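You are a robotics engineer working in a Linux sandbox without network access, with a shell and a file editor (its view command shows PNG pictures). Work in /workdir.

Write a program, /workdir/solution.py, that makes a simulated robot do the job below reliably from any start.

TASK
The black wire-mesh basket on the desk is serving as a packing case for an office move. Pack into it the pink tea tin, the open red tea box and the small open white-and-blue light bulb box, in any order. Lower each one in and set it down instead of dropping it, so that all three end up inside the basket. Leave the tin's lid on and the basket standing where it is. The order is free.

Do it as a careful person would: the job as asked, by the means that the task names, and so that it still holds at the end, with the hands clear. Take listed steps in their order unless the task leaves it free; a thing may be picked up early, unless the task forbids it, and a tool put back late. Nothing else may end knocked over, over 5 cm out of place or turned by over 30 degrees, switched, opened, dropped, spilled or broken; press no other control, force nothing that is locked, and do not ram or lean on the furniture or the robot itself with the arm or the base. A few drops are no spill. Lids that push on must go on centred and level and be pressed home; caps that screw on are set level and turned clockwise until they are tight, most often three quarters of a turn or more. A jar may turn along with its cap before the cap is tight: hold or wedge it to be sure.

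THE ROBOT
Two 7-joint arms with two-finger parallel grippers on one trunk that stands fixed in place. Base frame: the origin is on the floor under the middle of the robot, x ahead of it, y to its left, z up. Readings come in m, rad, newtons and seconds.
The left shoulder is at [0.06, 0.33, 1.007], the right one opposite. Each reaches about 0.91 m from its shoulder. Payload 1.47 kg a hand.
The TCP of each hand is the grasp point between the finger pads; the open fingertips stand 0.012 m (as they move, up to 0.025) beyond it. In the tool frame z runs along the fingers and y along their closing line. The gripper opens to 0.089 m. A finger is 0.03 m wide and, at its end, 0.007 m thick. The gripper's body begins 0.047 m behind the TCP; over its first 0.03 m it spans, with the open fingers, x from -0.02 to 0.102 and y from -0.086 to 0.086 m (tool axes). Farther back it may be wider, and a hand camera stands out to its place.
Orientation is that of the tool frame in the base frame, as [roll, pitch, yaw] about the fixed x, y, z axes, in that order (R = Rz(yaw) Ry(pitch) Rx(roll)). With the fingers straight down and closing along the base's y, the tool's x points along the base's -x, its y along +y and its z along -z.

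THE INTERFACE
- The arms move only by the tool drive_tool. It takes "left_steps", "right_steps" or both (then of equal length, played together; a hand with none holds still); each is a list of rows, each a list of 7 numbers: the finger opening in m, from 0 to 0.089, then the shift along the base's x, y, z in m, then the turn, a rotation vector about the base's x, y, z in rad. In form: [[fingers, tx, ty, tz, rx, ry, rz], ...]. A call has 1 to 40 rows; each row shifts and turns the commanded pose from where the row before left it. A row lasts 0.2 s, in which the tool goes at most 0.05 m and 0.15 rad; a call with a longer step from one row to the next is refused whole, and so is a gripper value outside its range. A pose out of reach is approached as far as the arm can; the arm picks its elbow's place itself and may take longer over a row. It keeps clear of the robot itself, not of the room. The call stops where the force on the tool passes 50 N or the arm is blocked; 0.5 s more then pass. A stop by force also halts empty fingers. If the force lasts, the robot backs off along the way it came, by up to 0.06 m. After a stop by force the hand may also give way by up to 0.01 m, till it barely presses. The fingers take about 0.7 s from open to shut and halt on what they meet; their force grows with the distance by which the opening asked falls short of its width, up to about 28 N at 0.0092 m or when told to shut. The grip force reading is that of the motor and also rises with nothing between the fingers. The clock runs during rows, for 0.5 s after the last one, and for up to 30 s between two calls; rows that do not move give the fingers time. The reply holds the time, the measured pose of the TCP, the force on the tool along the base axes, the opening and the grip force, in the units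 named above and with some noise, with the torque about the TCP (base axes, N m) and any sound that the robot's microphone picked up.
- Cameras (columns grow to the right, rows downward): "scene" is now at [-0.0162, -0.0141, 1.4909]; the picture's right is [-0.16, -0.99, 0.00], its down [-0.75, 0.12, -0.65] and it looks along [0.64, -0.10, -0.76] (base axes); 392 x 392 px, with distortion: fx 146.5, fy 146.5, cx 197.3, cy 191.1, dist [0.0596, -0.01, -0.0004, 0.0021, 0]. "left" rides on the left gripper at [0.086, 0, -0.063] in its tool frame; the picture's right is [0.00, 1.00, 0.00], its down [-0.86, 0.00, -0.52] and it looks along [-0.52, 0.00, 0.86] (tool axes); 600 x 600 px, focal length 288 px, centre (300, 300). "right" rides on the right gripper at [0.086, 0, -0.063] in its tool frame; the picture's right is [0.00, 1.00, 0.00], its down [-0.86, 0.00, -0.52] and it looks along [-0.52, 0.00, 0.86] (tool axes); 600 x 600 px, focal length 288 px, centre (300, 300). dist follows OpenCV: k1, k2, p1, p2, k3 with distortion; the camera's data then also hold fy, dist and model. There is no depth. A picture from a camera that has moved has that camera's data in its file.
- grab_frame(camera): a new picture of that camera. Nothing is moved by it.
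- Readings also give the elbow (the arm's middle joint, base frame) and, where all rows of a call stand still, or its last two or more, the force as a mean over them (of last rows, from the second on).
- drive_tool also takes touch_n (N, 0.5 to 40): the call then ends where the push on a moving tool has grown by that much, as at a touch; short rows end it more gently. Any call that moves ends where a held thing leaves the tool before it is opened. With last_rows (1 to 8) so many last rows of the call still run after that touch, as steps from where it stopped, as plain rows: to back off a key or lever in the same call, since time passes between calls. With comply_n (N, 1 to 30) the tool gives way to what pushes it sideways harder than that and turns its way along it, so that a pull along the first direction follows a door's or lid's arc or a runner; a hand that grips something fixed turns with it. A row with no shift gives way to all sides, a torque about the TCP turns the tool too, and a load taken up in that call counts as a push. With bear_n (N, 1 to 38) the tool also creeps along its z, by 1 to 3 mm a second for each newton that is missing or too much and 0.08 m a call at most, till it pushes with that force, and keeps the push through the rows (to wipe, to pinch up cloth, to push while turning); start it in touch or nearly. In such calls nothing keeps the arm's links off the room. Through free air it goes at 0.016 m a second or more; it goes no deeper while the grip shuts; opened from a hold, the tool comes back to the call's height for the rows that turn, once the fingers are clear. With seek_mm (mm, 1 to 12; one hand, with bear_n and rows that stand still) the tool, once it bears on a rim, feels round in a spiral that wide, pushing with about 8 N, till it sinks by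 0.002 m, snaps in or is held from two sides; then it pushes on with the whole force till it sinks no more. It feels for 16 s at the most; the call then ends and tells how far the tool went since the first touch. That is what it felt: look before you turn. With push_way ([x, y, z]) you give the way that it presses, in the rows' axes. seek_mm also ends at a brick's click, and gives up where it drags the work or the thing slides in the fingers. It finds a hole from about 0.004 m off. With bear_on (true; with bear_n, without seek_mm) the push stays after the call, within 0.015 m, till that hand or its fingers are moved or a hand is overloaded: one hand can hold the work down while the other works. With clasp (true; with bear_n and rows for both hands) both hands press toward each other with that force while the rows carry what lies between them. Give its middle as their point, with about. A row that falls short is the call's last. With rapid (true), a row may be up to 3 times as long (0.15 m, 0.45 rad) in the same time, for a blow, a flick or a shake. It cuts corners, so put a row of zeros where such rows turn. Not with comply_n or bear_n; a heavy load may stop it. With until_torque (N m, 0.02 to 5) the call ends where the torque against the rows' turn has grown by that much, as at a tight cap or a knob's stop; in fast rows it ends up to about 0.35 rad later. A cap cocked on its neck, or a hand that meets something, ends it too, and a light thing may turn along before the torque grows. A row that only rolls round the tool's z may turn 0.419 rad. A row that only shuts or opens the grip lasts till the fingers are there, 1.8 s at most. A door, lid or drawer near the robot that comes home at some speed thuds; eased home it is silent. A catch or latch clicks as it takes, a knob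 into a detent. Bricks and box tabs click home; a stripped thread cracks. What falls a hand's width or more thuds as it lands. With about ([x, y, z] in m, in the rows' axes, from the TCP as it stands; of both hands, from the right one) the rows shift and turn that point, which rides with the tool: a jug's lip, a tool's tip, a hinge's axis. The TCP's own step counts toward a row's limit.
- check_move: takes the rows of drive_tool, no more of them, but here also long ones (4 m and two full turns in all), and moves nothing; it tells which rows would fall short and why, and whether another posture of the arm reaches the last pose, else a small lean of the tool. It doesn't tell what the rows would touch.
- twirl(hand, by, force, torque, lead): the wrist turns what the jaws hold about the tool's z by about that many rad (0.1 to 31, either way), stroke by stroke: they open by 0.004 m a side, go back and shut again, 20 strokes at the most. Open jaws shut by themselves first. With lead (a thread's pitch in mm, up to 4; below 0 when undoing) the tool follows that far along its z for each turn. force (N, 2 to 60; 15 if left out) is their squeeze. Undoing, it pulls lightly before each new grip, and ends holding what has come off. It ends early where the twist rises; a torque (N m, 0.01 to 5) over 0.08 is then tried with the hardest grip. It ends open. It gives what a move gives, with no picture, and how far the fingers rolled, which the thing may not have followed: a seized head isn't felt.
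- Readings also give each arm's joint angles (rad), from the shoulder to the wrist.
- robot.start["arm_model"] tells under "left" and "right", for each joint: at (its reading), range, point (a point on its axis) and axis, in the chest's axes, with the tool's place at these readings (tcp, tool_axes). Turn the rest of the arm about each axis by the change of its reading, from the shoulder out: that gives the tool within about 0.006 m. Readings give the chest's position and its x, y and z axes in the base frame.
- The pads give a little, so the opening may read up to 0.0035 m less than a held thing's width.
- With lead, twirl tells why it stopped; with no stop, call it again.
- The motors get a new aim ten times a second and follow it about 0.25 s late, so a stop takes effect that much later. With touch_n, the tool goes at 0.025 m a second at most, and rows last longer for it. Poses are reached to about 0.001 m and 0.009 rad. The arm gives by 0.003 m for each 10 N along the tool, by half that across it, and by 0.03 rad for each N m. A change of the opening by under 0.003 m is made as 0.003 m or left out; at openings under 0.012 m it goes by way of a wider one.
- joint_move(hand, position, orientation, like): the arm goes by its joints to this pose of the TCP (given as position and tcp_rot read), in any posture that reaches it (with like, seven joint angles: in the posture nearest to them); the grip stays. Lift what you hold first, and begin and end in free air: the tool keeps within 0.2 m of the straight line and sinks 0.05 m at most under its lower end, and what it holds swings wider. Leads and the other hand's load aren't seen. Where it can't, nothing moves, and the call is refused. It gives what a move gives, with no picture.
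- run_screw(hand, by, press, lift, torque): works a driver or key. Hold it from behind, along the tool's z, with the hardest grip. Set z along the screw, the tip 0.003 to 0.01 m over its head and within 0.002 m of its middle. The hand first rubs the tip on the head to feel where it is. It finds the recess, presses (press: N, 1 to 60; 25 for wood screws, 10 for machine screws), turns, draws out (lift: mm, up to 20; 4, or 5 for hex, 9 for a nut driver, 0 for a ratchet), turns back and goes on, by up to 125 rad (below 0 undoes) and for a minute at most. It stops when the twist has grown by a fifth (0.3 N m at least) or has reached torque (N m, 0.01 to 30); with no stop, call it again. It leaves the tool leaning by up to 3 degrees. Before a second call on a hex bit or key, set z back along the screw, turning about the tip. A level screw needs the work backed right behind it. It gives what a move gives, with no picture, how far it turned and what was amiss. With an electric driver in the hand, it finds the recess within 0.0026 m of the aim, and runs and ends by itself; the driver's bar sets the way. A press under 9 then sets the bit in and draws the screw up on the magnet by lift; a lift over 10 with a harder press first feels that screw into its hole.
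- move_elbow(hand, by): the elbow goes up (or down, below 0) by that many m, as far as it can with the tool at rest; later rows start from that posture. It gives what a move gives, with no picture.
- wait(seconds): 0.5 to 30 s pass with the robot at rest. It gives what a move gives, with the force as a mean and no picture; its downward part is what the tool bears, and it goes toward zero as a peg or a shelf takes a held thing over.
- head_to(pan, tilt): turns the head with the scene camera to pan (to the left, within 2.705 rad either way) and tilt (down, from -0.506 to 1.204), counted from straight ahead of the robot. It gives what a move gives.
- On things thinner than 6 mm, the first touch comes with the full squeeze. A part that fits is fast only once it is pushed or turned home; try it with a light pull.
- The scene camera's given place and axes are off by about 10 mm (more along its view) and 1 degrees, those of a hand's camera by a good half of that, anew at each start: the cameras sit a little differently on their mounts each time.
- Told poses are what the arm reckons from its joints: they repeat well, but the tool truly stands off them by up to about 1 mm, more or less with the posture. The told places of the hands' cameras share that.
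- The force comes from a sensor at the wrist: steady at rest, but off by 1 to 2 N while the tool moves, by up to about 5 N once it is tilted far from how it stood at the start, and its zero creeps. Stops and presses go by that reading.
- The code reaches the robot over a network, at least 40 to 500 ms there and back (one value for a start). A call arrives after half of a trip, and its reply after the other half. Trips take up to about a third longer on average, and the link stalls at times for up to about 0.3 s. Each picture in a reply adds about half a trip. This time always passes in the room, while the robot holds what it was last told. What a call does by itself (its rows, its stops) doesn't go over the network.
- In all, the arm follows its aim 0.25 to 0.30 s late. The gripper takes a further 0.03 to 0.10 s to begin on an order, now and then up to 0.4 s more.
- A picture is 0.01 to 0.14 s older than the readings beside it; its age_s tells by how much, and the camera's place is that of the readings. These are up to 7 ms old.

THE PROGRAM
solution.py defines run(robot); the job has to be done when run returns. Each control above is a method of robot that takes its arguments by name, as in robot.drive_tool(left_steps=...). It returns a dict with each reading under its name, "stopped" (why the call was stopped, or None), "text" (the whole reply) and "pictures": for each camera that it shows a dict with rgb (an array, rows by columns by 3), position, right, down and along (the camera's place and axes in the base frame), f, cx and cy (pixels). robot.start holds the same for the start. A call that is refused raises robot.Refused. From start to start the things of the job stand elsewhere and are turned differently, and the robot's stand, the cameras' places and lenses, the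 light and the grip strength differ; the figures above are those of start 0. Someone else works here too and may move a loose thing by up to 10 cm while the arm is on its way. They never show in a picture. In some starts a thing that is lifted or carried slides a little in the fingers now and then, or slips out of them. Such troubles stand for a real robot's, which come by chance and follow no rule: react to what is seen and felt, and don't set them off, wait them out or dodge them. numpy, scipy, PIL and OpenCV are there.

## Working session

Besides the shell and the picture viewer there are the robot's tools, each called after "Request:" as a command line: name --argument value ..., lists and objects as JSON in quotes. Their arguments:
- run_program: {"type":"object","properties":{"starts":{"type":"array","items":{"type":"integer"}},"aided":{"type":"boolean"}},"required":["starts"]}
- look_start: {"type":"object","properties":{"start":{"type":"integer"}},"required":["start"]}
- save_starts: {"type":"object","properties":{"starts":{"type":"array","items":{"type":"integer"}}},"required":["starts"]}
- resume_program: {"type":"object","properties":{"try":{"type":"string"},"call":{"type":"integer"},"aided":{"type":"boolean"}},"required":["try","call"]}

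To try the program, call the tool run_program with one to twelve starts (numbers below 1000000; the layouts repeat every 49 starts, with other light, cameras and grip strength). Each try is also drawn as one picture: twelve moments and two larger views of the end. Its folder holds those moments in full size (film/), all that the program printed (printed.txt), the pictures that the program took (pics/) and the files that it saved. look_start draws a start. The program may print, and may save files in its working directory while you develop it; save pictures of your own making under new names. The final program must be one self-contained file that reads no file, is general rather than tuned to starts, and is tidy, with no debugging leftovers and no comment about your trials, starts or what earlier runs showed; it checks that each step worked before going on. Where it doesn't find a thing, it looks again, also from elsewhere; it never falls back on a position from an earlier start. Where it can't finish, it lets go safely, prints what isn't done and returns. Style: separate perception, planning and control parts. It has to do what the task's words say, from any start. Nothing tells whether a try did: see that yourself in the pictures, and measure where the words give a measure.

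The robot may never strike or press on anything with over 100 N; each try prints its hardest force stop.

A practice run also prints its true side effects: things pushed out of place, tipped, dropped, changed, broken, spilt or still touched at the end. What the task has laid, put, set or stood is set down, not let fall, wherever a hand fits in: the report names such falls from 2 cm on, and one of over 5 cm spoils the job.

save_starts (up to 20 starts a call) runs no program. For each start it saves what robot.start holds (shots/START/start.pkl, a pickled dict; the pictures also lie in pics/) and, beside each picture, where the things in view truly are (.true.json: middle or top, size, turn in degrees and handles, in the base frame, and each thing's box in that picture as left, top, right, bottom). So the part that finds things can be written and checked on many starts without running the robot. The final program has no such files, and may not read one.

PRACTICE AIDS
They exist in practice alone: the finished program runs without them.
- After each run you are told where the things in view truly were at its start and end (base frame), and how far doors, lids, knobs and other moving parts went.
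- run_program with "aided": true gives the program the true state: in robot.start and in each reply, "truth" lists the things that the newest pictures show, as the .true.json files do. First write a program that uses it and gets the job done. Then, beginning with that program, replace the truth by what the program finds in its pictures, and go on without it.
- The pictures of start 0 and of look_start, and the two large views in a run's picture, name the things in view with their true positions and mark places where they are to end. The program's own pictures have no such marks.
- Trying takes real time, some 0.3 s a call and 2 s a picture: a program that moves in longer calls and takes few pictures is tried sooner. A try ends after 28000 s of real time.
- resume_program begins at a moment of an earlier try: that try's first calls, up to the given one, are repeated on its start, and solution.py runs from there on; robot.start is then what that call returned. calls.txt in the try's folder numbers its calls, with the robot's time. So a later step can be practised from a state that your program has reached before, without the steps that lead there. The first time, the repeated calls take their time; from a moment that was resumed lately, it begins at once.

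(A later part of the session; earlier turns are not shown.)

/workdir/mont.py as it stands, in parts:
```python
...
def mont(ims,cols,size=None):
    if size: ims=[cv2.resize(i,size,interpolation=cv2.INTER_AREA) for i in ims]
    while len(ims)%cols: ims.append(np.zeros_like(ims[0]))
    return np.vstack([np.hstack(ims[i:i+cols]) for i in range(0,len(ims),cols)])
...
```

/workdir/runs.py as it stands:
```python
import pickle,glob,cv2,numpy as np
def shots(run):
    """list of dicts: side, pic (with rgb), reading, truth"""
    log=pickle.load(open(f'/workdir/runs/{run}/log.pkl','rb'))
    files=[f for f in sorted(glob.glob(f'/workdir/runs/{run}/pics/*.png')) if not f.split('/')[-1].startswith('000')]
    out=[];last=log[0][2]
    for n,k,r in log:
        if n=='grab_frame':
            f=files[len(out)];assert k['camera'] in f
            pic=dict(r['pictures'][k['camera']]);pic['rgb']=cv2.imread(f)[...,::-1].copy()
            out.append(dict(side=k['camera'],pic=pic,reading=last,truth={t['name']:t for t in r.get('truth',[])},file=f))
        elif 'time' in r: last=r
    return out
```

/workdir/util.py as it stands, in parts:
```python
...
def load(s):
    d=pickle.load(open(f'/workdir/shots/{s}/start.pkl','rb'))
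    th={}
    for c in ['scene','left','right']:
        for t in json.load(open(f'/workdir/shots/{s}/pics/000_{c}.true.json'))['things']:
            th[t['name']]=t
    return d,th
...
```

View /workdir/viz/a.png

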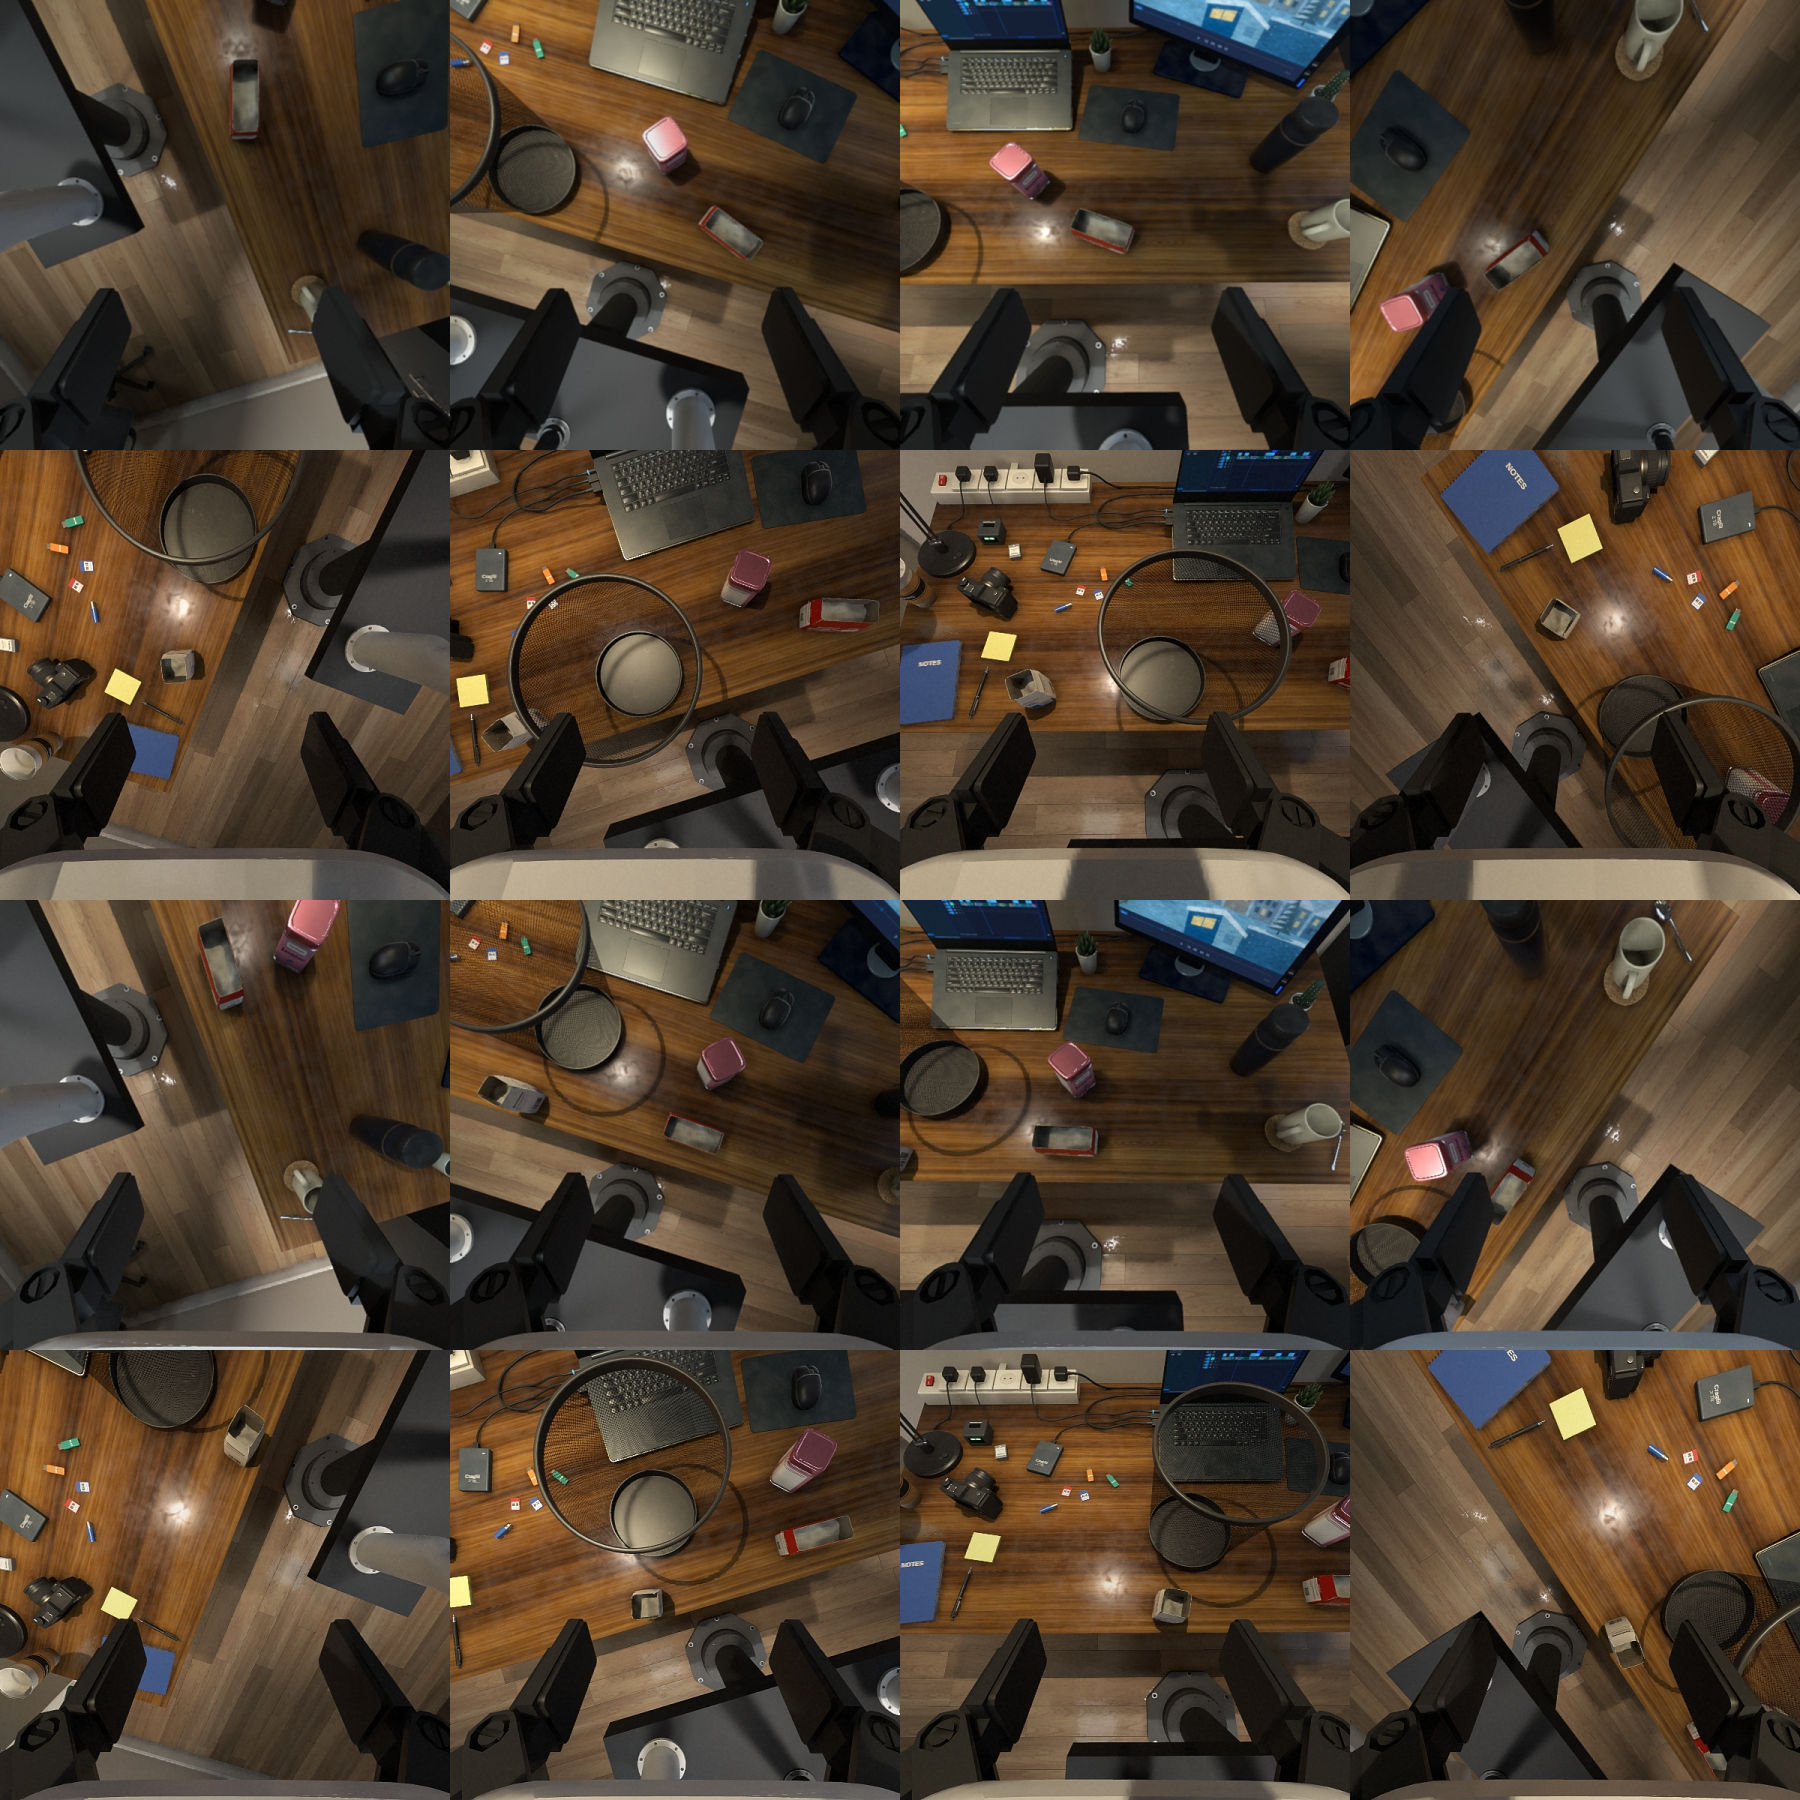

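Request:
run_program --starts '[5,6,7,8,9,11,12,13,14,15,35,39]' --aided true

```text
start 5: the program ran to its end; ended at 187 s after 86 calls; force stops 0; side effects: none; picture: runs/007_start5/film.png
truly, at the start (base frame, m): tea tin middle [0.615, -0.495, 0.806], turned 180.0 degrees; waste paper basket middle [0.57, 0.067, 0.895], turned 31.0 degrees; tea box middle [0.482, -0.354, 0.789], turned 119.0 degrees; light bulb box middle [0.54, 0.384, 0.809], turned -14.0 degrees
truly, at the end (base frame, m): tea tin middle [0.544, 0.044, 0.81], turned -138.0 degrees; waste paper basket middle [0.57, 0.067, 0.895], turned 31.0 degrees; tea box middle [0.558, 0.056, 0.912], turned -138.0 degrees; light bulb box middle [0.604, 0.104, 0.813], turned -131.0 degrees
truly, parts that move: menu mouse button slides from 0 (shut) to 1 (open) mm: -0 at the start, -0 to -0 on the way, -0 at the end; scroll wheel turns from 0 (shut) to 360 (open) degrees: -0 at the start, -0 to -0 on the way, -0 at the end; main mouse button slides from 0 (shut) to 1 (open) mm: -0 at the start, -0 to -0 on the way, -0 at the end; monitor screen turns from 0 (shut) to 20 (open) degrees: -0.1 at the start, -0.1 to -0.1 on the way, -0.1 at the end; touchpad slides from 0 (shut) to 1 (open) mm: -0 at the start, -0 to -0 on the way, -0 at the end; left arrow key slides from 0 (shut) to 1 (open) mm: -0 at the start, -0 to -0 on the way, -0 at the end; second alt key slides from 0 (shut) to 1 (open) mm: -0 at the start, -0 to -0 on the way, -0 at the end; down arrow key slides from 0 (shut) to 1 (open) mm: -0 at the start, -0 to -0 on the way, -0 at the end

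start 6: the program ran to its end; ended at 123 s after 66 calls; force stops 0; side effects: none; picture: runs/007_start6/film.png
truly, at the start (base frame, m): tea tin middle [0.491, -0.24, 0.806], turned -41.0 degrees; waste paper basket middle [0.643, 0.191, 0.895], turned 86.0 degrees; tea box middle [0.61, -0.061, 0.789], turned 24.0 degrees; light bulb box middle [0.484, 0.41, 0.809], turned -25.0 degrees
truly, at the end (base frame, m): tea tin middle [0.53, 0.074, 0.039], turned -142.0 degrees; waste paper basket middle [0.643, 0.191, 0.895], turned 86.0 degrees; tea box middle [0.599, 0.003, 0.789], turned 26.0 degrees; light bulb box middle [0.629, 0.158, 0.813], turned 65.0 degrees
truly, parts that move: camera card door turns from 0 (shut) to 110 (open) degrees: 0 at the start, 0 to 0 on the way, 0 at the end; camera view key slides from 0 (shut) to 1 (open) mm: -0 at the start, -0 to -0 on the way, -0 at the end; shutter button slides from 0 (shut) to 2 (open) mm: -0 at the start, -0 to -0 on the way, -0 at the end; camera thumb wheel turns from 0 (shut) to 360 (open) degrees: -0 at the start, -0 to -0 on the way, -0 at the end; touchpad slides from 0 (shut) to 1 (open) mm: -0 at the start, -0 to -0 on the way, -0 at the end; function key slides from 0 (shut) to 1 (open) mm: -0 at the start, -0 to -0 on the way, -0 at the end; control key slides from 0 (shut) to 1 (open) mm: -0 at the start, -0 to -0 on the way, -0 at the end; menu key slides from 0 (shut) to 1 (open) mm: -0 at the start, -0 to -0 on the way, -0 at the end

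start 7: the program ran to its end; ended at 198 s after 101 calls; force stops 0; side effects: none; picture: runs/007_start7/film.png
truly, at the start (base frame, m): tea tin middle [0.644, -0.253, 0.806], turned -37.0 degrees; waste paper basket middle [0.597, 0.169, 0.895], turned 179.0 degrees; tea box middle [0.484, -0.371, 0.789], turned 14.0 degrees; light bulb box middle [0.496, 0.542, 0.809], turned -21.0 degrees
truly, at the end (base frame, m): tea tin middle [0.601, 0.204, 0.81], turned -96.0 degrees; waste paper basket middle [0.597, 0.169, 0.895], turned 179.0 degrees; tea box middle [0.599, 0.187, 0.912], turned 84.0 degrees; light bulb box middle [0.588, 0.118, 0.813], turned 81.0 degrees
truly, parts that move: main mouse button slides from 0 (shut) to 1 (open) mm: -0 at the start, -0 to -0 on the way, -0 at the end; menu mouse button slides from 0 (shut) to 1 (open) mm: -0 at the start, -0 to -0 on the way, -0 at the end; scroll wheel turns from 0 (shut) to 360 (open) degrees: -0 at the start, -0 to -0 on the way, -0 at the end; touchpad slides from 0 (shut) to 1 (open) mm: -0 at the start, -0 to -0 on the way, -0 at the end; space bar slides from 0 (shut) to 1 (open) mm: -0 at the start, -0 to -0 on the way, -0 at the end; control key slides from 0 (shut) to 1 (open) mm: -0 at the start, -0 to -0 on the way, -0 at the end; function key slides from 0 (shut) to 1 (open) mm: -0 at the start, -0 to -0 on the way, -0 at the end; menu key slides from 0 (shut) to 1 (open) mm: -0 at the start, -0 to -0 on the way, -0 at the end

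start 8: the program ran to its end; ended at 187 s after 101 calls; force stops 0; side effects: none; picture: runs/007_start8/film.png
truly, at the start (base frame, m): tea tin middle [0.58, -0.305, 0.806], turned 49.0 degrees; waste paper basket middle [0.634, -0.075, 0.895], turned 82.0 degrees; tea box middle [0.533, -0.509, 0.789], turned 138.0 degrees; light bulb box middle [0.576, 0.253, 0.809], turned 5.0 degrees
truly, at the end (base frame, m): tea tin middle [0.614, -0.046, 0.81], turned 35.0 degrees; waste paper basket middle [0.634, -0.075, 0.895], turned 82.0 degrees; tea box middle [0.625, -0.064, 0.912], turned 125.0 degrees; light bulb box middle [0.661, -0.116, 0.813], turned 32.0 degrees
truly, parts that move: menu mouse button slides from 0 (shut) to 1 (open) mm: -0 at the start, -0 to -0 on the way, -0 at the end; scroll wheel turns from 0 (shut) to 360 (open) degrees: -0 at the start, -0 to -0 on the way, -0 at the end; main mouse button slides from 0 (shut) to 1 (open) mm: -0 at the start, -0 to -0 on the way, -0 at the end; touchpad slides from 0 (shut) to 1 (open) mm: -0 at the start, -0 to -0 on the way, -0 at the end; down arrow key slides from 0 (shut) to 1 (open) mm: -0 at the start, -0 to -0 on the way, -0 at the end; left arrow key slides from 0 (shut) to 1 (open) mm: -0 at the start, -0 to -0 on the way, -0 at the end; right arrow key slides from 0 (shut) to 1 (open) mm: -0 at the start, -0 to -0 on the way, -0 at the end; second control key slides from 0 (shut) to 1 (open) mm: -0 at the start, -0 to -0 on the way, -0 at the end

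start 9: the program ran to its end; ended at 169 s after 82 calls; force stops 0; side effects: none; picture: runs/007_start9/film.png
truly, at the start (base frame, m): tea tin middle [0.662, -0.269, 0.806], turned -103.0 degrees; waste paper basket middle [0.537, 0.032, 0.895], turned 89.0 degrees; tea box middle [0.488, -0.38, 0.789], turned 50.0 degrees; light bulb box middle [0.554, 0.413, 0.809], turned -27.0 degrees
truly, at the end (base frame, m): tea tin middle [0.526, -0.001, 0.81], turned -111.0 degrees; waste paper basket middle [0.537, 0.032, 0.895], turned 89.0 degrees; tea box middle [0.532, 0.016, 0.912], turned 69.0 degrees; light bulb box middle [0.557, 0.079, 0.813], turned -113.0 degrees
truly, parts that move: menu mouse button slides from 0 (shut) to 1 (open) mm: -0 at the start, -0 to -0 on the way, -0 at the end; scroll wheel turns from 0 (shut) to 360 (open) degrees: -0 at the start, -0 to -0 on the way, -0 at the end; main mouse button slides from 0 (shut) to 1 (open) mm: -0 at the start, -0 to -0 on the way, -0 at the end; touchpad slides from 0 (shut) to 1 (open) mm: -0 at the start, -0 to -0 on the way, -0 at the end; left arrow key slides from 0 (shut) to 1 (open) mm: -0 at the start, -0 to -0 on the way, -0 at the end; down arrow key slides from 0 (shut) to 1 (open) mm: -0 at the start, -0 to -0 on the way, -0 at the end; right arrow key slides from 0 (shut) to 1 (open) mm: -0 at the start, -0 to -0 on the way, -0 at the end; second control key slides from 0 (shut) to 1 (open) mm: -0 at the start, -0 to -0 on the way, -0 at the end

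start 11: the program ran to its end; ended at 174 s after 98 calls; force stops 0; side effects: none; picture: runs/007_start11/film.png
truly, at the start (base frame, m): tea tin middle [0.629, -0.455, 0.806], turned -49.0 degrees; waste paper basket middle [0.598, -0.136, 0.895], turned 63.0 degrees; tea box middle [0.553, -0.584, 0.789], turned 18.0 degrees; light bulb box middle [0.502, 0.219, 0.809], turned -163.0 degrees
truly, at the end (base frame, m): tea tin middle [0.609, -0.169, 0.81], turned 20.0 degrees; waste paper basket middle [0.598, -0.136, 0.895], turned 63.0 degrees; tea box middle [0.602, -0.15, 0.912], turned 110.0 degrees; light bulb box middle [0.573, -0.089, 0.813], turned 117.0 degrees
truly, parts that move: menu mouse button slides from 0 (shut) to 1 (open) mm: -0 at the start, -0 to -0 on the way, -0 at the end; scroll wheel turns from 0 (shut) to 360 (open) degrees: -0 at the start, -0 to -0 on the way, -0 at the end; main mouse button slides from 0 (shut) to 1 (open) mm: -0 at the start, -0 to -0 on the way, -0 at the end; monitor screen turns from 0 (shut) to 20 (open) degrees: -0.1 at the start, -0.1 to -0.1 on the way, -0.1 at the end; touchpad slides from 0 (shut) to 1 (open) mm: -0 at the start, -0 to -0 on the way, -0 at the end; right arrow key slides from 0 (shut) to 1 (open) mm: -0 at the start, -0 to -0 on the way, -0 at the end; down arrow key slides from 0 (shut) to 1 (open) mm: -0 at the start, -0 to -0 on the way, -0 at the end; left arrow key slides from 0 (shut) to 1 (open) mm: -0 at the start, -0 to -0 on the way, -0 at the end

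start 12: the program ran to its end; ended at 158 s after 98 calls; force stops 0; side effects: tea tin/cap was pushed out of place; tea tin/cap came off; tea tin/cap was dropped, not set down; picture: runs/007_start12/film.png
truly, at the start (base frame, m): tea tin middle [0.682, -0.334, 0.806], turned -78.0 degrees; waste paper basket middle [0.561, -0.092, 0.895], turned 51.0 degrees; tea box middle [0.499, -0.433, 0.789], turned -55.0 degrees; light bulb box middle [0.624, 0.344, 0.809], turned 156.0 degrees
truly, at the end (base frame, m): tea tin middle [0.556, -0.343, 0.787], turned -81.0 degrees; waste paper basket middle [0.561, -0.092, 0.895], turned 51.0 degrees; tea box middle [0.554, -0.079, 0.914], turned -65.0 degrees; light bulb box middle [0.546, -0.064, 0.813], turned 115.0 degrees
truly, parts that move: menu mouse button slides from 0 (shut) to 1 (open) mm: -0 at the start, -0 to -0 on the way, -0 at the end; main mouse button slides from 0 (shut) to 1 (open) mm: -0 at the start, -0 to -0 on the way, -0 at the end; scroll wheel turns from 0 (shut) to 360 (open) degrees: -0 at the start, -0 to -0 on the way, -0 at the end; touchpad slides from 0 (shut) to 1 (open) mm: -0 at the start, -0 to -0 on the way, -0 at the end; camera card door turns from 0 (shut) to 110 (open) degrees: 0 at the start, 0 to 0 on the way, 0 at the end; shutter button slides from 0 (shut) to 2 (open) mm: -0 at the start, -0 to -0 on the way, -0 at the end; camera view key slides from 0 (shut) to 1 (open) mm: -0 at the start, -0 to -0 on the way, -0 at the end; camera thumb wheel turns from 0 (shut) to 360 (open) degrees: -0 at the start, -0 to -0 on the way, -0 at the end

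start 13: the program ran to its end; ended at 178 s after 82 calls; force stops 0; side effects: none; picture: runs/007_start13/film.png
truly, at the start (base frame, m): tea tin middle [0.479, -0.37, 0.806], turned 57.0 degrees; waste paper basket middle [0.572, -0.05, 0.895], turned 136.0 degrees; tea box middle [0.529, -0.584, 0.789], turned -147.0 degrees; light bulb box middle [0.53, 0.231, 0.809], turned 99.0 degrees
truly, at the end (base frame, m): tea tin middle [0.583, -0.086, 0.81], turned 108.0 degrees; waste paper basket middle [0.572, -0.05, 0.895], turned 136.0 degrees; tea box middle [0.577, -0.067, 0.912], turned -72.0 degrees; light bulb box middle [0.558, -0.001, 0.813], turned 108.0 degrees
truly, parts that move: touchpad slides from 0 (shut) to 1 (open) mm: -0 at the start, -0 to -0 on the way, -0 at the end; left arrow key slides from 0 (shut) to 1 (open) mm: -0 at the start, -0 to -0 on the way, -0 at the end; down arrow key slides from 0 (shut) to 1 (open) mm: -0 at the start, -0 to -0 on the way, -0 at the end; second control key slides from 0 (shut) to 1 (open) mm: -0 at the start, -0 to -0 on the way, -0 at the end; right arrow key slides from 0 (shut) to 1 (open) mm: -0 at the start, -0 to -0 on the way, -0 at the end; second alt key slides from 0 (shut) to 1 (open) mm: -0 at the start, -0 to -0 on the way, -0 at the end; home key slides from 0 (shut) to 1 (open) mm: -0 at the start, -0 to -0 on the way, -0 at the end; up arrow key slides from 0 (shut) to 1 (open) mm: -0 at the start, -0 to -0 on the way, -0 at the end

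start 14: the program ran to its end; ended at 119 s after 65 calls; force stops 0; side effects: none; picture: runs/007_start14/film.png
truly, at the start (base frame, m): tea tin middle [0.501, -0.418, 0.806], turned 69.0 degrees; waste paper basket middle [0.534, -0.21, 0.895], turned -92.0 degrees; tea box middle [0.49, -0.559, 0.789], turned 24.0 degrees; light bulb box middle [0.491, 0.004, 0.809], turned 4.0 degrees
truly, at the end (base frame, m): tea tin middle [0.528, -0.245, 0.81], turned -96.0 degrees; waste paper basket middle [0.534, -0.21, 0.895], turned -92.0 degrees; tea box middle [0.532, -0.224, 0.909], turned 84.0 degrees; light bulb box middle [0.482, -0.054, 0.809], turned 3.0 degrees
truly, parts that move: menu mouse button slides from 0 (shut) to 1 (open) mm: -0 at the start, -0 to -0 on the way, -0 at the end; scroll wheel turns from 0 (shut) to 360 (open) degrees: -0 at the start, -0 to -0 on the way, -0 at the end; main mouse button slides from 0 (shut) to 1 (open) mm: -0 at the start, -0 to -0 on the way, -0 at the end; touchpad slides from 0 (shut) to 1 (open) mm: -0 at the start, -0 to -0 on the way, -0 at the end

start 15: the program ran to its end; ended at 201 s after 107 calls; force stops 0; side effects: none; picture: runs/007_start15/film.png
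truly, at the start (base frame, m): tea tin middle [0.7, -0.458, 0.806], turned -159.0 degrees; waste paper basket middle [0.596, -0.137, 0.895], turned 23.0 degrees; tea box middle [0.526, -0.437, 0.789], turned 1.0 degrees; light bulb box middle [0.665, 0.216, 0.809], turned -152.0 degrees
truly, at the end (base frame, m): tea tin middle [0.572, -0.11, 0.81], turned 131.0 degrees; waste paper basket middle [0.596, -0.137, 0.895], turned 23.0 degrees; tea box middle [0.584, -0.123, 0.912], turned -49.0 degrees; light bulb box middle [0.629, -0.177, 0.813], turned -141.0 degrees
truly, parts that move: menu mouse button slides from 0 (shut) to 1 (open) mm: -0 at the start, -0 to -0 on the way, -0 at the end; scroll wheel turns from 0 (shut) to 360 (open) degrees: -0 at the start, -0 to -0 on the way, -0 at the end; main mouse button slides from 0 (shut) to 1 (open) mm: -0 at the start, -0 to -0 on the way, -0 at the end; monitor screen turns from 0 (shut) to 20 (open) degrees: -0.1 at the start, -0.1 to -0.1 on the way, -0.1 at the end; monitor neck turns from 0 (shut) to -30 (open) degrees: 0 at the start, 0 to 0 on the way, 0 at the end; touchpad slides from 0 (shut) to 1 (open) mm: -0 at the start, -0 to -0 on the way, -0 at the end; left arrow key slides from 0 (shut) to 1 (open) mm: -0 at the start, -0 to -0 on the way, -0 at the end; second control key slides from 0 (shut) to 1 (open) mm: -0 at the start, -0 to -0 on the way, -0 at the end

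start 35: the program ran to its end; ended at 150 s after 82 calls; force stops 0; side effects: none; picture: runs/007_start35/film.png
truly, at the start (base frame, m): tea tin middle [0.535, -0.547, 0.806], turned -166.0 degrees; waste paper basket middle [0.506, -0.052, 0.895], turned -80.0 degrees; tea box middle [0.427, -0.335, 0.789], turned -143.0 degrees; light bulb box middle [0.591, 0.155, 0.809], turned -12.0 degrees
truly, at the end (base frame, m): tea tin middle [0.481, -0.026, 0.81], turned 132.0 degrees; waste paper basket middle [0.506, -0.052, 0.895], turned -80.0 degrees; tea box middle [0.495, -0.039, 0.911], turned 132.0 degrees; light bulb box middle [0.53, -0.105, 0.813], turned 19.0 degrees
truly, parts that move: menu mouse button slides from 0 (shut) to 1 (open) mm: -0 at the start, -0 to -0 on the way, -0 at the end; scroll wheel turns from 0 (shut) to 360 (open) degrees: -0 at the start, -0 to -0 on the way, -0 at the end; touchpad slides from 0 (shut) to 1 (open) mm: -0 at the start, -0 to -0 on the way, -0 at the end; control key slides from 0 (shut) to 1 (open) mm: -0 at the start, -0 to -0 on the way, -0 at the end; right arrow key slides from 0 (shut) to 1 (open) mm: -0 at the start, -0 to -0 on the way, -0 at the end; down arrow key slides from 0 (shut) to 1 (open) mm: -0 at the start, -0 to -0 on the way, -0 at the end; left arrow key slides from 0 (shut) to 1 (open) mm: -0 at the start, -0 to -0 on the way, -0 at the end; end key slides from 0 (shut) to 1 (open) mm: -0 at the start, -0 to -0 on the way, -0 at the end

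start 39: the program ran to its end; ended at 160 s after 84 calls; force stops 0; side effects: none; picture: runs/007_start39/film.png
truly, at the start (base frame, m): tea tin middle [0.626, -0.485, 0.806], turned -13.0 degrees; waste paper basket middle [0.59, -0.217, 0.895], turned 83.0 degrees; tea box middle [0.519, -0.495, 0.789], turned -100.0 degrees; light bulb box middle [0.534, 0.207, 0.809], turned -65.0 degrees
truly, at the end (base frame, m): tea tin middle [0.571, -0.189, 0.81], turned -57.0 degrees; waste paper basket middle [0.59, -0.217, 0.895], turned 83.0 degrees; tea box middle [0.581, -0.205, 0.912], turned -57.0 degrees; light bulb box middle [0.619, -0.261, 0.813], turned 116.0 degrees
truly, parts that move: menu mouse button slides from 0 (shut) to 1 (open) mm: -0 at the start, -0 to -0 on the way, -0 at the end; scroll wheel turns from 0 (shut) to 360 (open) degrees: -0 at the start, -0 to -0 on the way, -0 at the end; main mouse button slides from 0 (shut) to 1 (open) mm: -0 at the start, -0 to -0 on the way, -0 at the end; touchpad slides from 0 (shut) to 1 (open) mm: -0 at the start, -0 to -0 on the way, -0 at the end
```

```bash
cd /workdir; for s in 6 12 14; do echo == $s; cut -c1-330 runs/007_start$s/dev.txt; done; grep -c MOVED runs/007_*/dev.txt; grep -h "MOVED\|LOST" runs/007_*/dev.txt | cut -c1-100
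```

```text
== 6
tea tin attempt 0 right left [ 0.499 -0.247  0.852 -0.716  0.   ] 0.082
   closed 44.0 gap 0.0811 F [-0.1, 0.2, 0.0] [-0.01, -0.02, 0.01] rel [-0.0086 -0.0001  0.0465] 0 lean 0
   lifted 47.2 gap 0.0811 F [0.1, -0.1, -2.7] [0.01, -0.01, 0.01] rel [-0.008  -0.0004  0.0455] 1 lean 0
   over 52.5 gap 0.0811 F [-0.2, 0.1, -2.5] [0.01, -0.04, 0.01] rel [-0.009  -0.0002  0.0463] 0 lean 0
   down True [ 0.0001 -0.0005  0.0004] room 0.053
   down 58.8 gap 0.0811 F [-0.2, 0.2, -2.1] [0.01, -0.08, 0.01] rel [-0.0086  0.      0.0454] 0 lean 0
   SOUND 63.5 None
   placed None [('ea tin', [0.53, 0.074, 0.039], -142.0, 88), ('basket', [0.643, 0.191, 0.895], 86.0, 0), ('ea box', [0.61, -0.061, 0.789], 24.0, 0), ('lb box', [0.484, 0.41, 0.809], -25.0, 0)]
lying tea tin
light bulb box attempt 0 left left [ 0.493  0.406  0.854 -0.436  0.   ] 0.037
   closed 79.5 gap 0.0603 F [0.0, 0.2, 0.5] [-0.04, -0.03, 0.0] rel [-0.0097  0.0003  0.0447] 0 lean 0
   lifted 82.7 gap 0.0603 F [0.0, 0.4, -0.6] [-0.06, -0.02, 0.0] rel [-0.009   0.001   0.0441] 1 lean 0
   over 86.7 gap 0.0603 F [0.0, 0.2, -0.3] [-0.03, -0.01, -0.01] rel [-0.0095 -0.0007  0.0454] 9 lean 9
   down True [ 0.0014 -0.0008 -0.0011] room 0.025
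   down 102.1 gap 0.0603 F [-0.4, 0.5, 0.6] [-0.09, 0.06, -0.02] rel [-0.0095 -0.001   0.0449] 0 lean 0
   placed None [('ea tin', [0.53, 0.074, 0.039], -142.0, 88), ('basket', [0.643, 0.191, 0.895], 86.0, 0), ('ea box', [0.61, -0.061, 0.789], 24.0, 0), ('lb box', [0.629, 0.158, 0.813], 65.0, 0)]
tea box attempt 0 left left [ 0.619 -0.057  0.808  0.419  0.   ] 0.038
   MOVED at pre 114.4 0.065
no plan
   final None [('ea tin', [0.53, 0.074, 0.039], -142.0, 88), ('basket', [0.643, 0.191, 0.895], 86.0, 0), ('ea box', [0.599, 0.003, 0.789], 26.0, 0), ('lb box', [0.629, 0.158, 0.813], 65.0, 0)]
== 12
tea tin attempt 0 right right [ 0.68  -0.324  0.852  1.78   0.   ] 0.027
   closed 38.5 gap 0.0813 F [0.1, -0.1, 2.4] [0.01, 0.04, 0.01] rel [-0.0098  0.0006  0.0464] 0 lean 0
   STOP 40.5 stopped in row 7 (right hand): the held thing left the tool; the commanded pose is now the measured one
   SOUND 40.5 None
   LOST lift 40.5 [ 0.6796 -0.3237  1.052 ] n about the tool's z of: [5.236, -1.222]
chest position: [0.0001, 0.0, 1.0067]
chest axes: [[1.0, 0.0, 0.0], [0.0, 1.0, 0.0], [0.0, 0.0, 1.0]]
head pan, tilt: [-0.11, 0.717]
heard: pop, thud, thud
stopped in row 7 (right hand): the held thing left the tool; the commanded pose is now the measured one
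   lost None [('ea tin', [0.556, -0.343, 0.787], -81.0, 90), ('basket', [0.561, -0.092, 0.895], 51.0, 0), ('ea box', [0.491, -0.438, 0.789], -51.0, 0), ('lb box', [0.624, 0.344, 0.809], 156.0, 0), ('lid', [0.756, -0.321, 0.759], 99.0, 180)]
   search None [('ea tin', [0.556, -0.343, 0.787], -81.0, 90), ('basket', [0.561, -0.092, 0.895], 51.0, 0), ('ea box', [0.491, -0.438, 0.789], -51.0, 0), ('lb box', [0.624, 0.344, 0.809], 156.0, 0)]
   search None [('ea tin', [0.556, -0.343, 0.787], -81.0, 90), ('basket', [0.561, -0.092, 0.895], 51.0, 0), ('ea box', [0.491, -0.438, 0.789], -51.0, 0), ('lb box', [0.624, 0.344, 0.809], 156.0, 0)]
lying tea tin
light bulb box attempt 0 left left [ 0.633  0.34   0.854 -0.419  0.   ] 0.084
   closed 63.2 gap 0.0605 F [-0.2, -1.0, 2.5] [0.13, 0.02, 0.0] rel [-0.0095  0.0009  0.0449] 0 lean 0
   lifted 66.7 gap 0.0605 F [0.2, 0.1, -0.7] [-0.02, 0.03, 0.0] rel [-0.0081  0.0004  0.0521] 7 lean 4
   over 70.6 gap 0.0556 F [0.5, -0.7, -0.9] [0.08, 0.06, 0.0] rel [-0.0094  0.0002  0.0542] 17 lean 15
   down True [-0.0006  0.0005  0.0165] room 0.02
   down 85.3 gap 0.0556 F [0.4, -0.6, 0.0] [0.1, 0.1, 0.01] rel [-0.0082  0.0007  0.0605] 4 lean 0
   placed None [('ea tin', [0.556, -0.343, 0.787], -81.0, 90), ('basket', [0.561, -0.092, 0.895], 51.0, 0), ('ea box', [0.491, -0.438, 0.789], -51.0, 0), ('lb box', [0.546, -0.064, 0.813], 115.0, 0)]
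tea box attempt 0 right None [ 0.497 -0.446  0.808 -0.89  -0.25 ] 0.006
   closed 104.6 gap 0.0645 F [0.2, -0.8, 1.6] [0.22, 0.04, -0.02] rel [-0.005  -0.0002  0.0211] 0 lean 14
   lifted 107.7 gap 0.0645 F [-0.1, -0.5, -1.7] [0.06, -0.03, -0.02] rel [-0.0008  0.0001  0.034 ] 7 lean 14
   over 110.6 gap 0.0645 F [-0.1, -0.1, -1.5] [-0.01, -0.01, -0.01] rel [ 0.0011 -0.0001  0.0363] 11 lean 14
   down True [0.0002 0.0006 0.013 ] room 0.035
   down 116.0 gap 0.0645 F [-0.8, -0.1, 0.6] [-0.02, -0.05, 0.0] rel [-0.0026 -0.0005  0.0337] 0 lean 14
   placed None [('ea tin', [0.556, -0.343, 0.787], -81.0, 90), ('basket', [0.561, -0.092, 0.895], 51.0, 0), ('ea box', [0.501, -0.539, 0.789], -117.0, 0), ('lb box', [0.546, -0.064, 0.813], 115.0, 0), ('lid', [0.756, -0.321, 0.759], 99.0, 180)]
tea box attempt 1 right right [ 0.496 -0.548  0.808 -2.042  0.   ] 0.038
   closed 129.5 gap 0.0645 F [-0.6, 0.3, 0.6] [0.12, -0.1, 0.07] rel [-0.0102  0.      0.0196] 0 lean 0
   lifted 132.4 gap 0.0645 F [-0.1, 0.0, -1.9] [-0.01, -0.02, 0.0] rel [-0.0093  0.0001  0.0232] 2 lean 0
   over 135.9 gap 0.0645 F [-0.1, -0.4, -1.2] [0.03, -0.04, -0.01] rel [-0.0099  0.      0.0239] 2 lean 1
   down True [ 0.0005 -0.0005  0.0079] room 0.019
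   down 147.3 gap 0.0645 F [-0.2, 0.1, -0.9] [0.03, -0.01, -0.01] rel [-0.01   -0.0003  0.0229] 1 lean 0
   placed None [('ea tin', [0.556, -0.343, 0.787], -81.0, 90), ('basket', [0.561, -0.092, 0.895], 51.0, 0), ('ea box', [0.554, -0.079, 0.914], -65.0, 0), ('lb box', [0.546, -0.064, 0.813], 115.0, 0)]
   final None [('ea tin', [0.556, -0.343, 0.787], -81.0, 90), ('basket', [0.561, -0.092, 0.895], 51.0, 0), ('ea box', [0.554, -0.079, 0.914], -65.0, 0), ('lb box', [0.546, -0.064, 0.813], 115.0, 0)]
== 14
tea tin attempt 0 right right [ 0.497 -0.427  0.852 -1.937  0.   ] 0.036
   closed 42.6 gap 0.0813 F [0.1, -0.3, 0.3] [0.04, 0.0, 0.0] rel [-0.0102  0.0003  0.047 ] 0 lean 0
   lifted 45.3 gap 0.0813 F [0.0, 0.0, -3.0] [-0.03, 0.0, 0.0] rel [-0.0098  0.0011  0.0464] 1 lean 1
   over 52.7 gap 0.0813 F [0.3, -0.1, -2.3] [0.04, 0.05, 0.0] rel [-0.0094 -0.0001  0.0469] 0 lean 0
   down True [-0.0018 -0.0002  0.0002] room 0.016
   down 67.7 gap 0.0813 F [0.2, -0.2, -2.1] [0.05, 0.03, 0.0] rel [-0.009   0.0002  0.0462] 0 lean 0
   placed None [('ea tin', [0.528, -0.245, 0.81], -96.0, 0), ('basket', [0.534, -0.21, 0.895], -92.0, 0), ('ea box', [0.49, -0.559, 0.789], 24.0, 0), ('lb box', [0.491, 0.004, 0.809], 4.0, 0), ('lid', [0.528, -0.245, 0.861], -96.0, 0)]
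light bulb box attempt 0 right right [0.49  0.014 0.854 1.641 0.   ] 0.048
   MOVED at pre 77.7 0.059
no plan
tea box attempt 0 right right [ 0.499 -0.555  0.808  0.419  0.   ] 0.038
   closed 90.5 gap 0.0642 F [-0.7, 0.2, 4.0] [-0.1, 0.28, -0.1] rel [-0.0103 -0.0003  0.019 ] 0 lean 0
   lifted 93.5 gap 0.0638 F [0.3, -0.3, -1.4] [0.05, 0.02, 0.0] rel [-0.0105  0.0003  0.0253] 3 lean 0
   over 96.3 gap 0.0638 F [0.3, -0.1, -1.5] [0.04, 0.02, 0.0] rel [-0.0099 -0.0002  0.0256] 3 lean 0
   down True [0.0007 0.0001 0.0168] room 0.02
   down 107.5 gap 0.0638 F [0.0, -0.1, -1.6] [0.04, 0.02, 0.0] rel [-0.0112  0.      0.0309] 2 lean 0
   placed None [('ea tin', [0.528, -0.245, 0.81], -96.0, 0), ('basket', [0.534, -0.21, 0.895], -92.0, 0), ('ea box', [0.532, -0.224, 0.909], 84.0, 0), ('lb box', [0.482, -0.054, 0.809], 3.0, 0), ('lid', [0.528, -0.245, 0.861], -96.0, 0)]
   final None [('ea tin', [0.528, -0.245, 0.81], -96.0, 0), ('basket', [0.534, -0.21, 0.895], -92.0, 0), ('ea box', [0.532, -0.224, 0.909], 84.0, 0), ('lb box', [0.482, -0.054, 0.809], 3.0, 0), ('lid', [0.528, -0.245, 0.861], -96.0, 0)]
runs/007_start11/dev.txt:0
runs/007_start12/dev.txt:0
runs/007_start13/dev.txt:0
runs/007_start14/dev.txt:1
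runs/007_start15/dev.txt:2
runs/007_start35/dev.txt:0
runs/007_start39/dev.txt:1
runs/007_start5/dev.txt:1
runs/007_start6/dev.txt:1
runs/007_start7/dev.txt:0
runs/007_start8/dev.txt:0
runs/007_start9/dev.txt:0
   LOST lift 126.2 [ 0.5619 -0.5811  1.1799] rn about the tool's z of: [4.014, -2.269]
   LOST lift 40.5 [ 0.6796 -0.3237  1.052 ] n about the tool's z of: [5.236, -1.222]
   MOVED at pre 77.7 0.059
   MOVED at pre 79.7 0.046
   MOVED at hover 86.0 0.045
   MOVED at pre 119.3 0.065
   MOVED at pre 90.2 0.059
   MOVED at pre 114.4 0.065
```

```bash
cd /workdir; ls runs/007_start6 runs/007_start6/film; cat runs/007_start6/calls.txt | sed -n 18,40p | cut -c1-200; python3 - <<'E'
from runs import *;from mont import mont
S=shots('007_start6')
ims=[s['pic']['rgb'][...,::-1] for s in S[11:16]]
for s in S[11:16]: print(s['reading']['right_position'],s['reading']['right_finger_gap'],s['truth'].get('tea tin'))
S=shots('007_start12')
ims+=[s['pic']['rgb'][...,::-1] for s in S[11:14]]
cv2.imwrite('viz/a.png',mont(ims,4,(450,450)))
import pickle
log=pickle.load(open('runs/007_start6/log.pkl','rb'))
for n,k,r in log:
    if 52<r.get('time',0)<65: print(n,len(k.get('right_steps',[])),r['time'],r['right_position'],r['right_wrist_force'],r['right_finger_gap'],r['stopped'],r['text'][-60:] if 'heard' in r['text'] else '')
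E
```

```text
runs/007_start6:
calls.txt
dev.txt
film
film.png
log.pkl
pics
printed.txt
solution.py

runs/007_start6/film:
00_0s.png
01_10s.png
02_21s.png
03_26s.png
04_38s.png
05_52s.png
06_69s.png
07_80s.png
08_96s.png
09_102s.png
10_114s.png
11_123s.png
18 29.2 s drive_tool
19 29.4 s grab_frame
20 31.8 s drive_tool
21 36.2 s drive_tool
22 36.4 s grab_frame
23 38.1 s drive_tool
24 38.4 s grab_frame
25 42.1 s drive_tool
26 42.3 s grab_frame
27 44.0 s drive_tool
28 44.3 s grab_frame
29 47.2 s drive_tool
30 47.4 s grab_frame
31 52.5 s drive_tool
32 52.7 s grab_frame
33 55.6 s drive_tool
34 58.8 s drive_tool
35 59.1 s grab_frame
36 60.8 s drive_tool
37 62.2 s drive_tool
38 63.5 s drive_tool
39 63.8 s grab_frame
40 68.8 s drive_tool
[0.4975, -0.2456, 0.8525] 0.0811 {'name': 'tea tin', 'centre': [0.491, -0.24, 0.806], 'size': [0.074, 0.074, 0.113], 'yaw': -41.0, 'tilt': 0, 'foot_top_z': [0.75, 0.863]}
[0.4977, -0.2469, 1.1795] 0.0811 {'name': 'tea tin', 'centre': [0.492, -0.241, 1.134], 'size': [0.074, 0.074, 0.113], 'yaw': -41.0, 'tilt': 1, 'foot_top_z': [1.077, 1.191]}
[0.4203, 0.0497, 1.1793] 0.0811 {'name': 'tea tin', 'centre': [0.421, 0.041, 1.133], 'size': [0.074, 0.074, 0.113], 'yaw': 96.0, 'tilt': 0, 'foot_top_z': [1.077, 1.19]}
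[0.4192, 0.0495, 0.8524] 0.0811 {'name': 'tea tin', 'centre': [0.42, 0.041, 0.807], 'size': [0.074, 0.074, 0.113], 'yaw': 95.0, 'tilt': 0, 'foot_top_z': [0.75, 0.863]}
[0.4191, 0.0502, 1.0155] 0.0889 {'name': 'tea tin', 'centre': [0.53, 0.074, 0.039], 'size': [0.074, 0.074, 0.113], 'yaw': -142.0, 'tilt': 88, 'foot_top_z': [0.0, 0.078]}
drive_tool 20 52.5 [0.4203, 0.0497, 1.1793] [-0.2, 0.1, -2.5] 0.0811 None 
drive_tool 10 55.6 [0.4189, 0.0492, 0.9025] [0.0, -0.1, -2.8] 0.0811 None 
drive_tool 12 58.8 [0.4192, 0.0495, 0.8524] [-0.2, 0.2, -2.1] 0.0811 stopped in row 12 (right hand): the force on the tool changed by as much as was asked; the commanded pose now lies on the row's line, as far along as the tool got 
drive_tool 3 60.8 [0.4192, 0.0506, 0.8525] [-0.1, 0.1, -0.2] 0.0889 None 
drive_tool 3 62.2 [0.4195, 0.0492, 0.8932] [0.1, -0.1, -0.3] 0.0889 None 
drive_tool 3 63.5 [0.4191, 0.0502, 1.0155] [0.2, -0.1, -0.1] 0.0889 None 0001, 1.0]]
head pan, tilt: [0.178, 0.766]
heard: thud, thud
```

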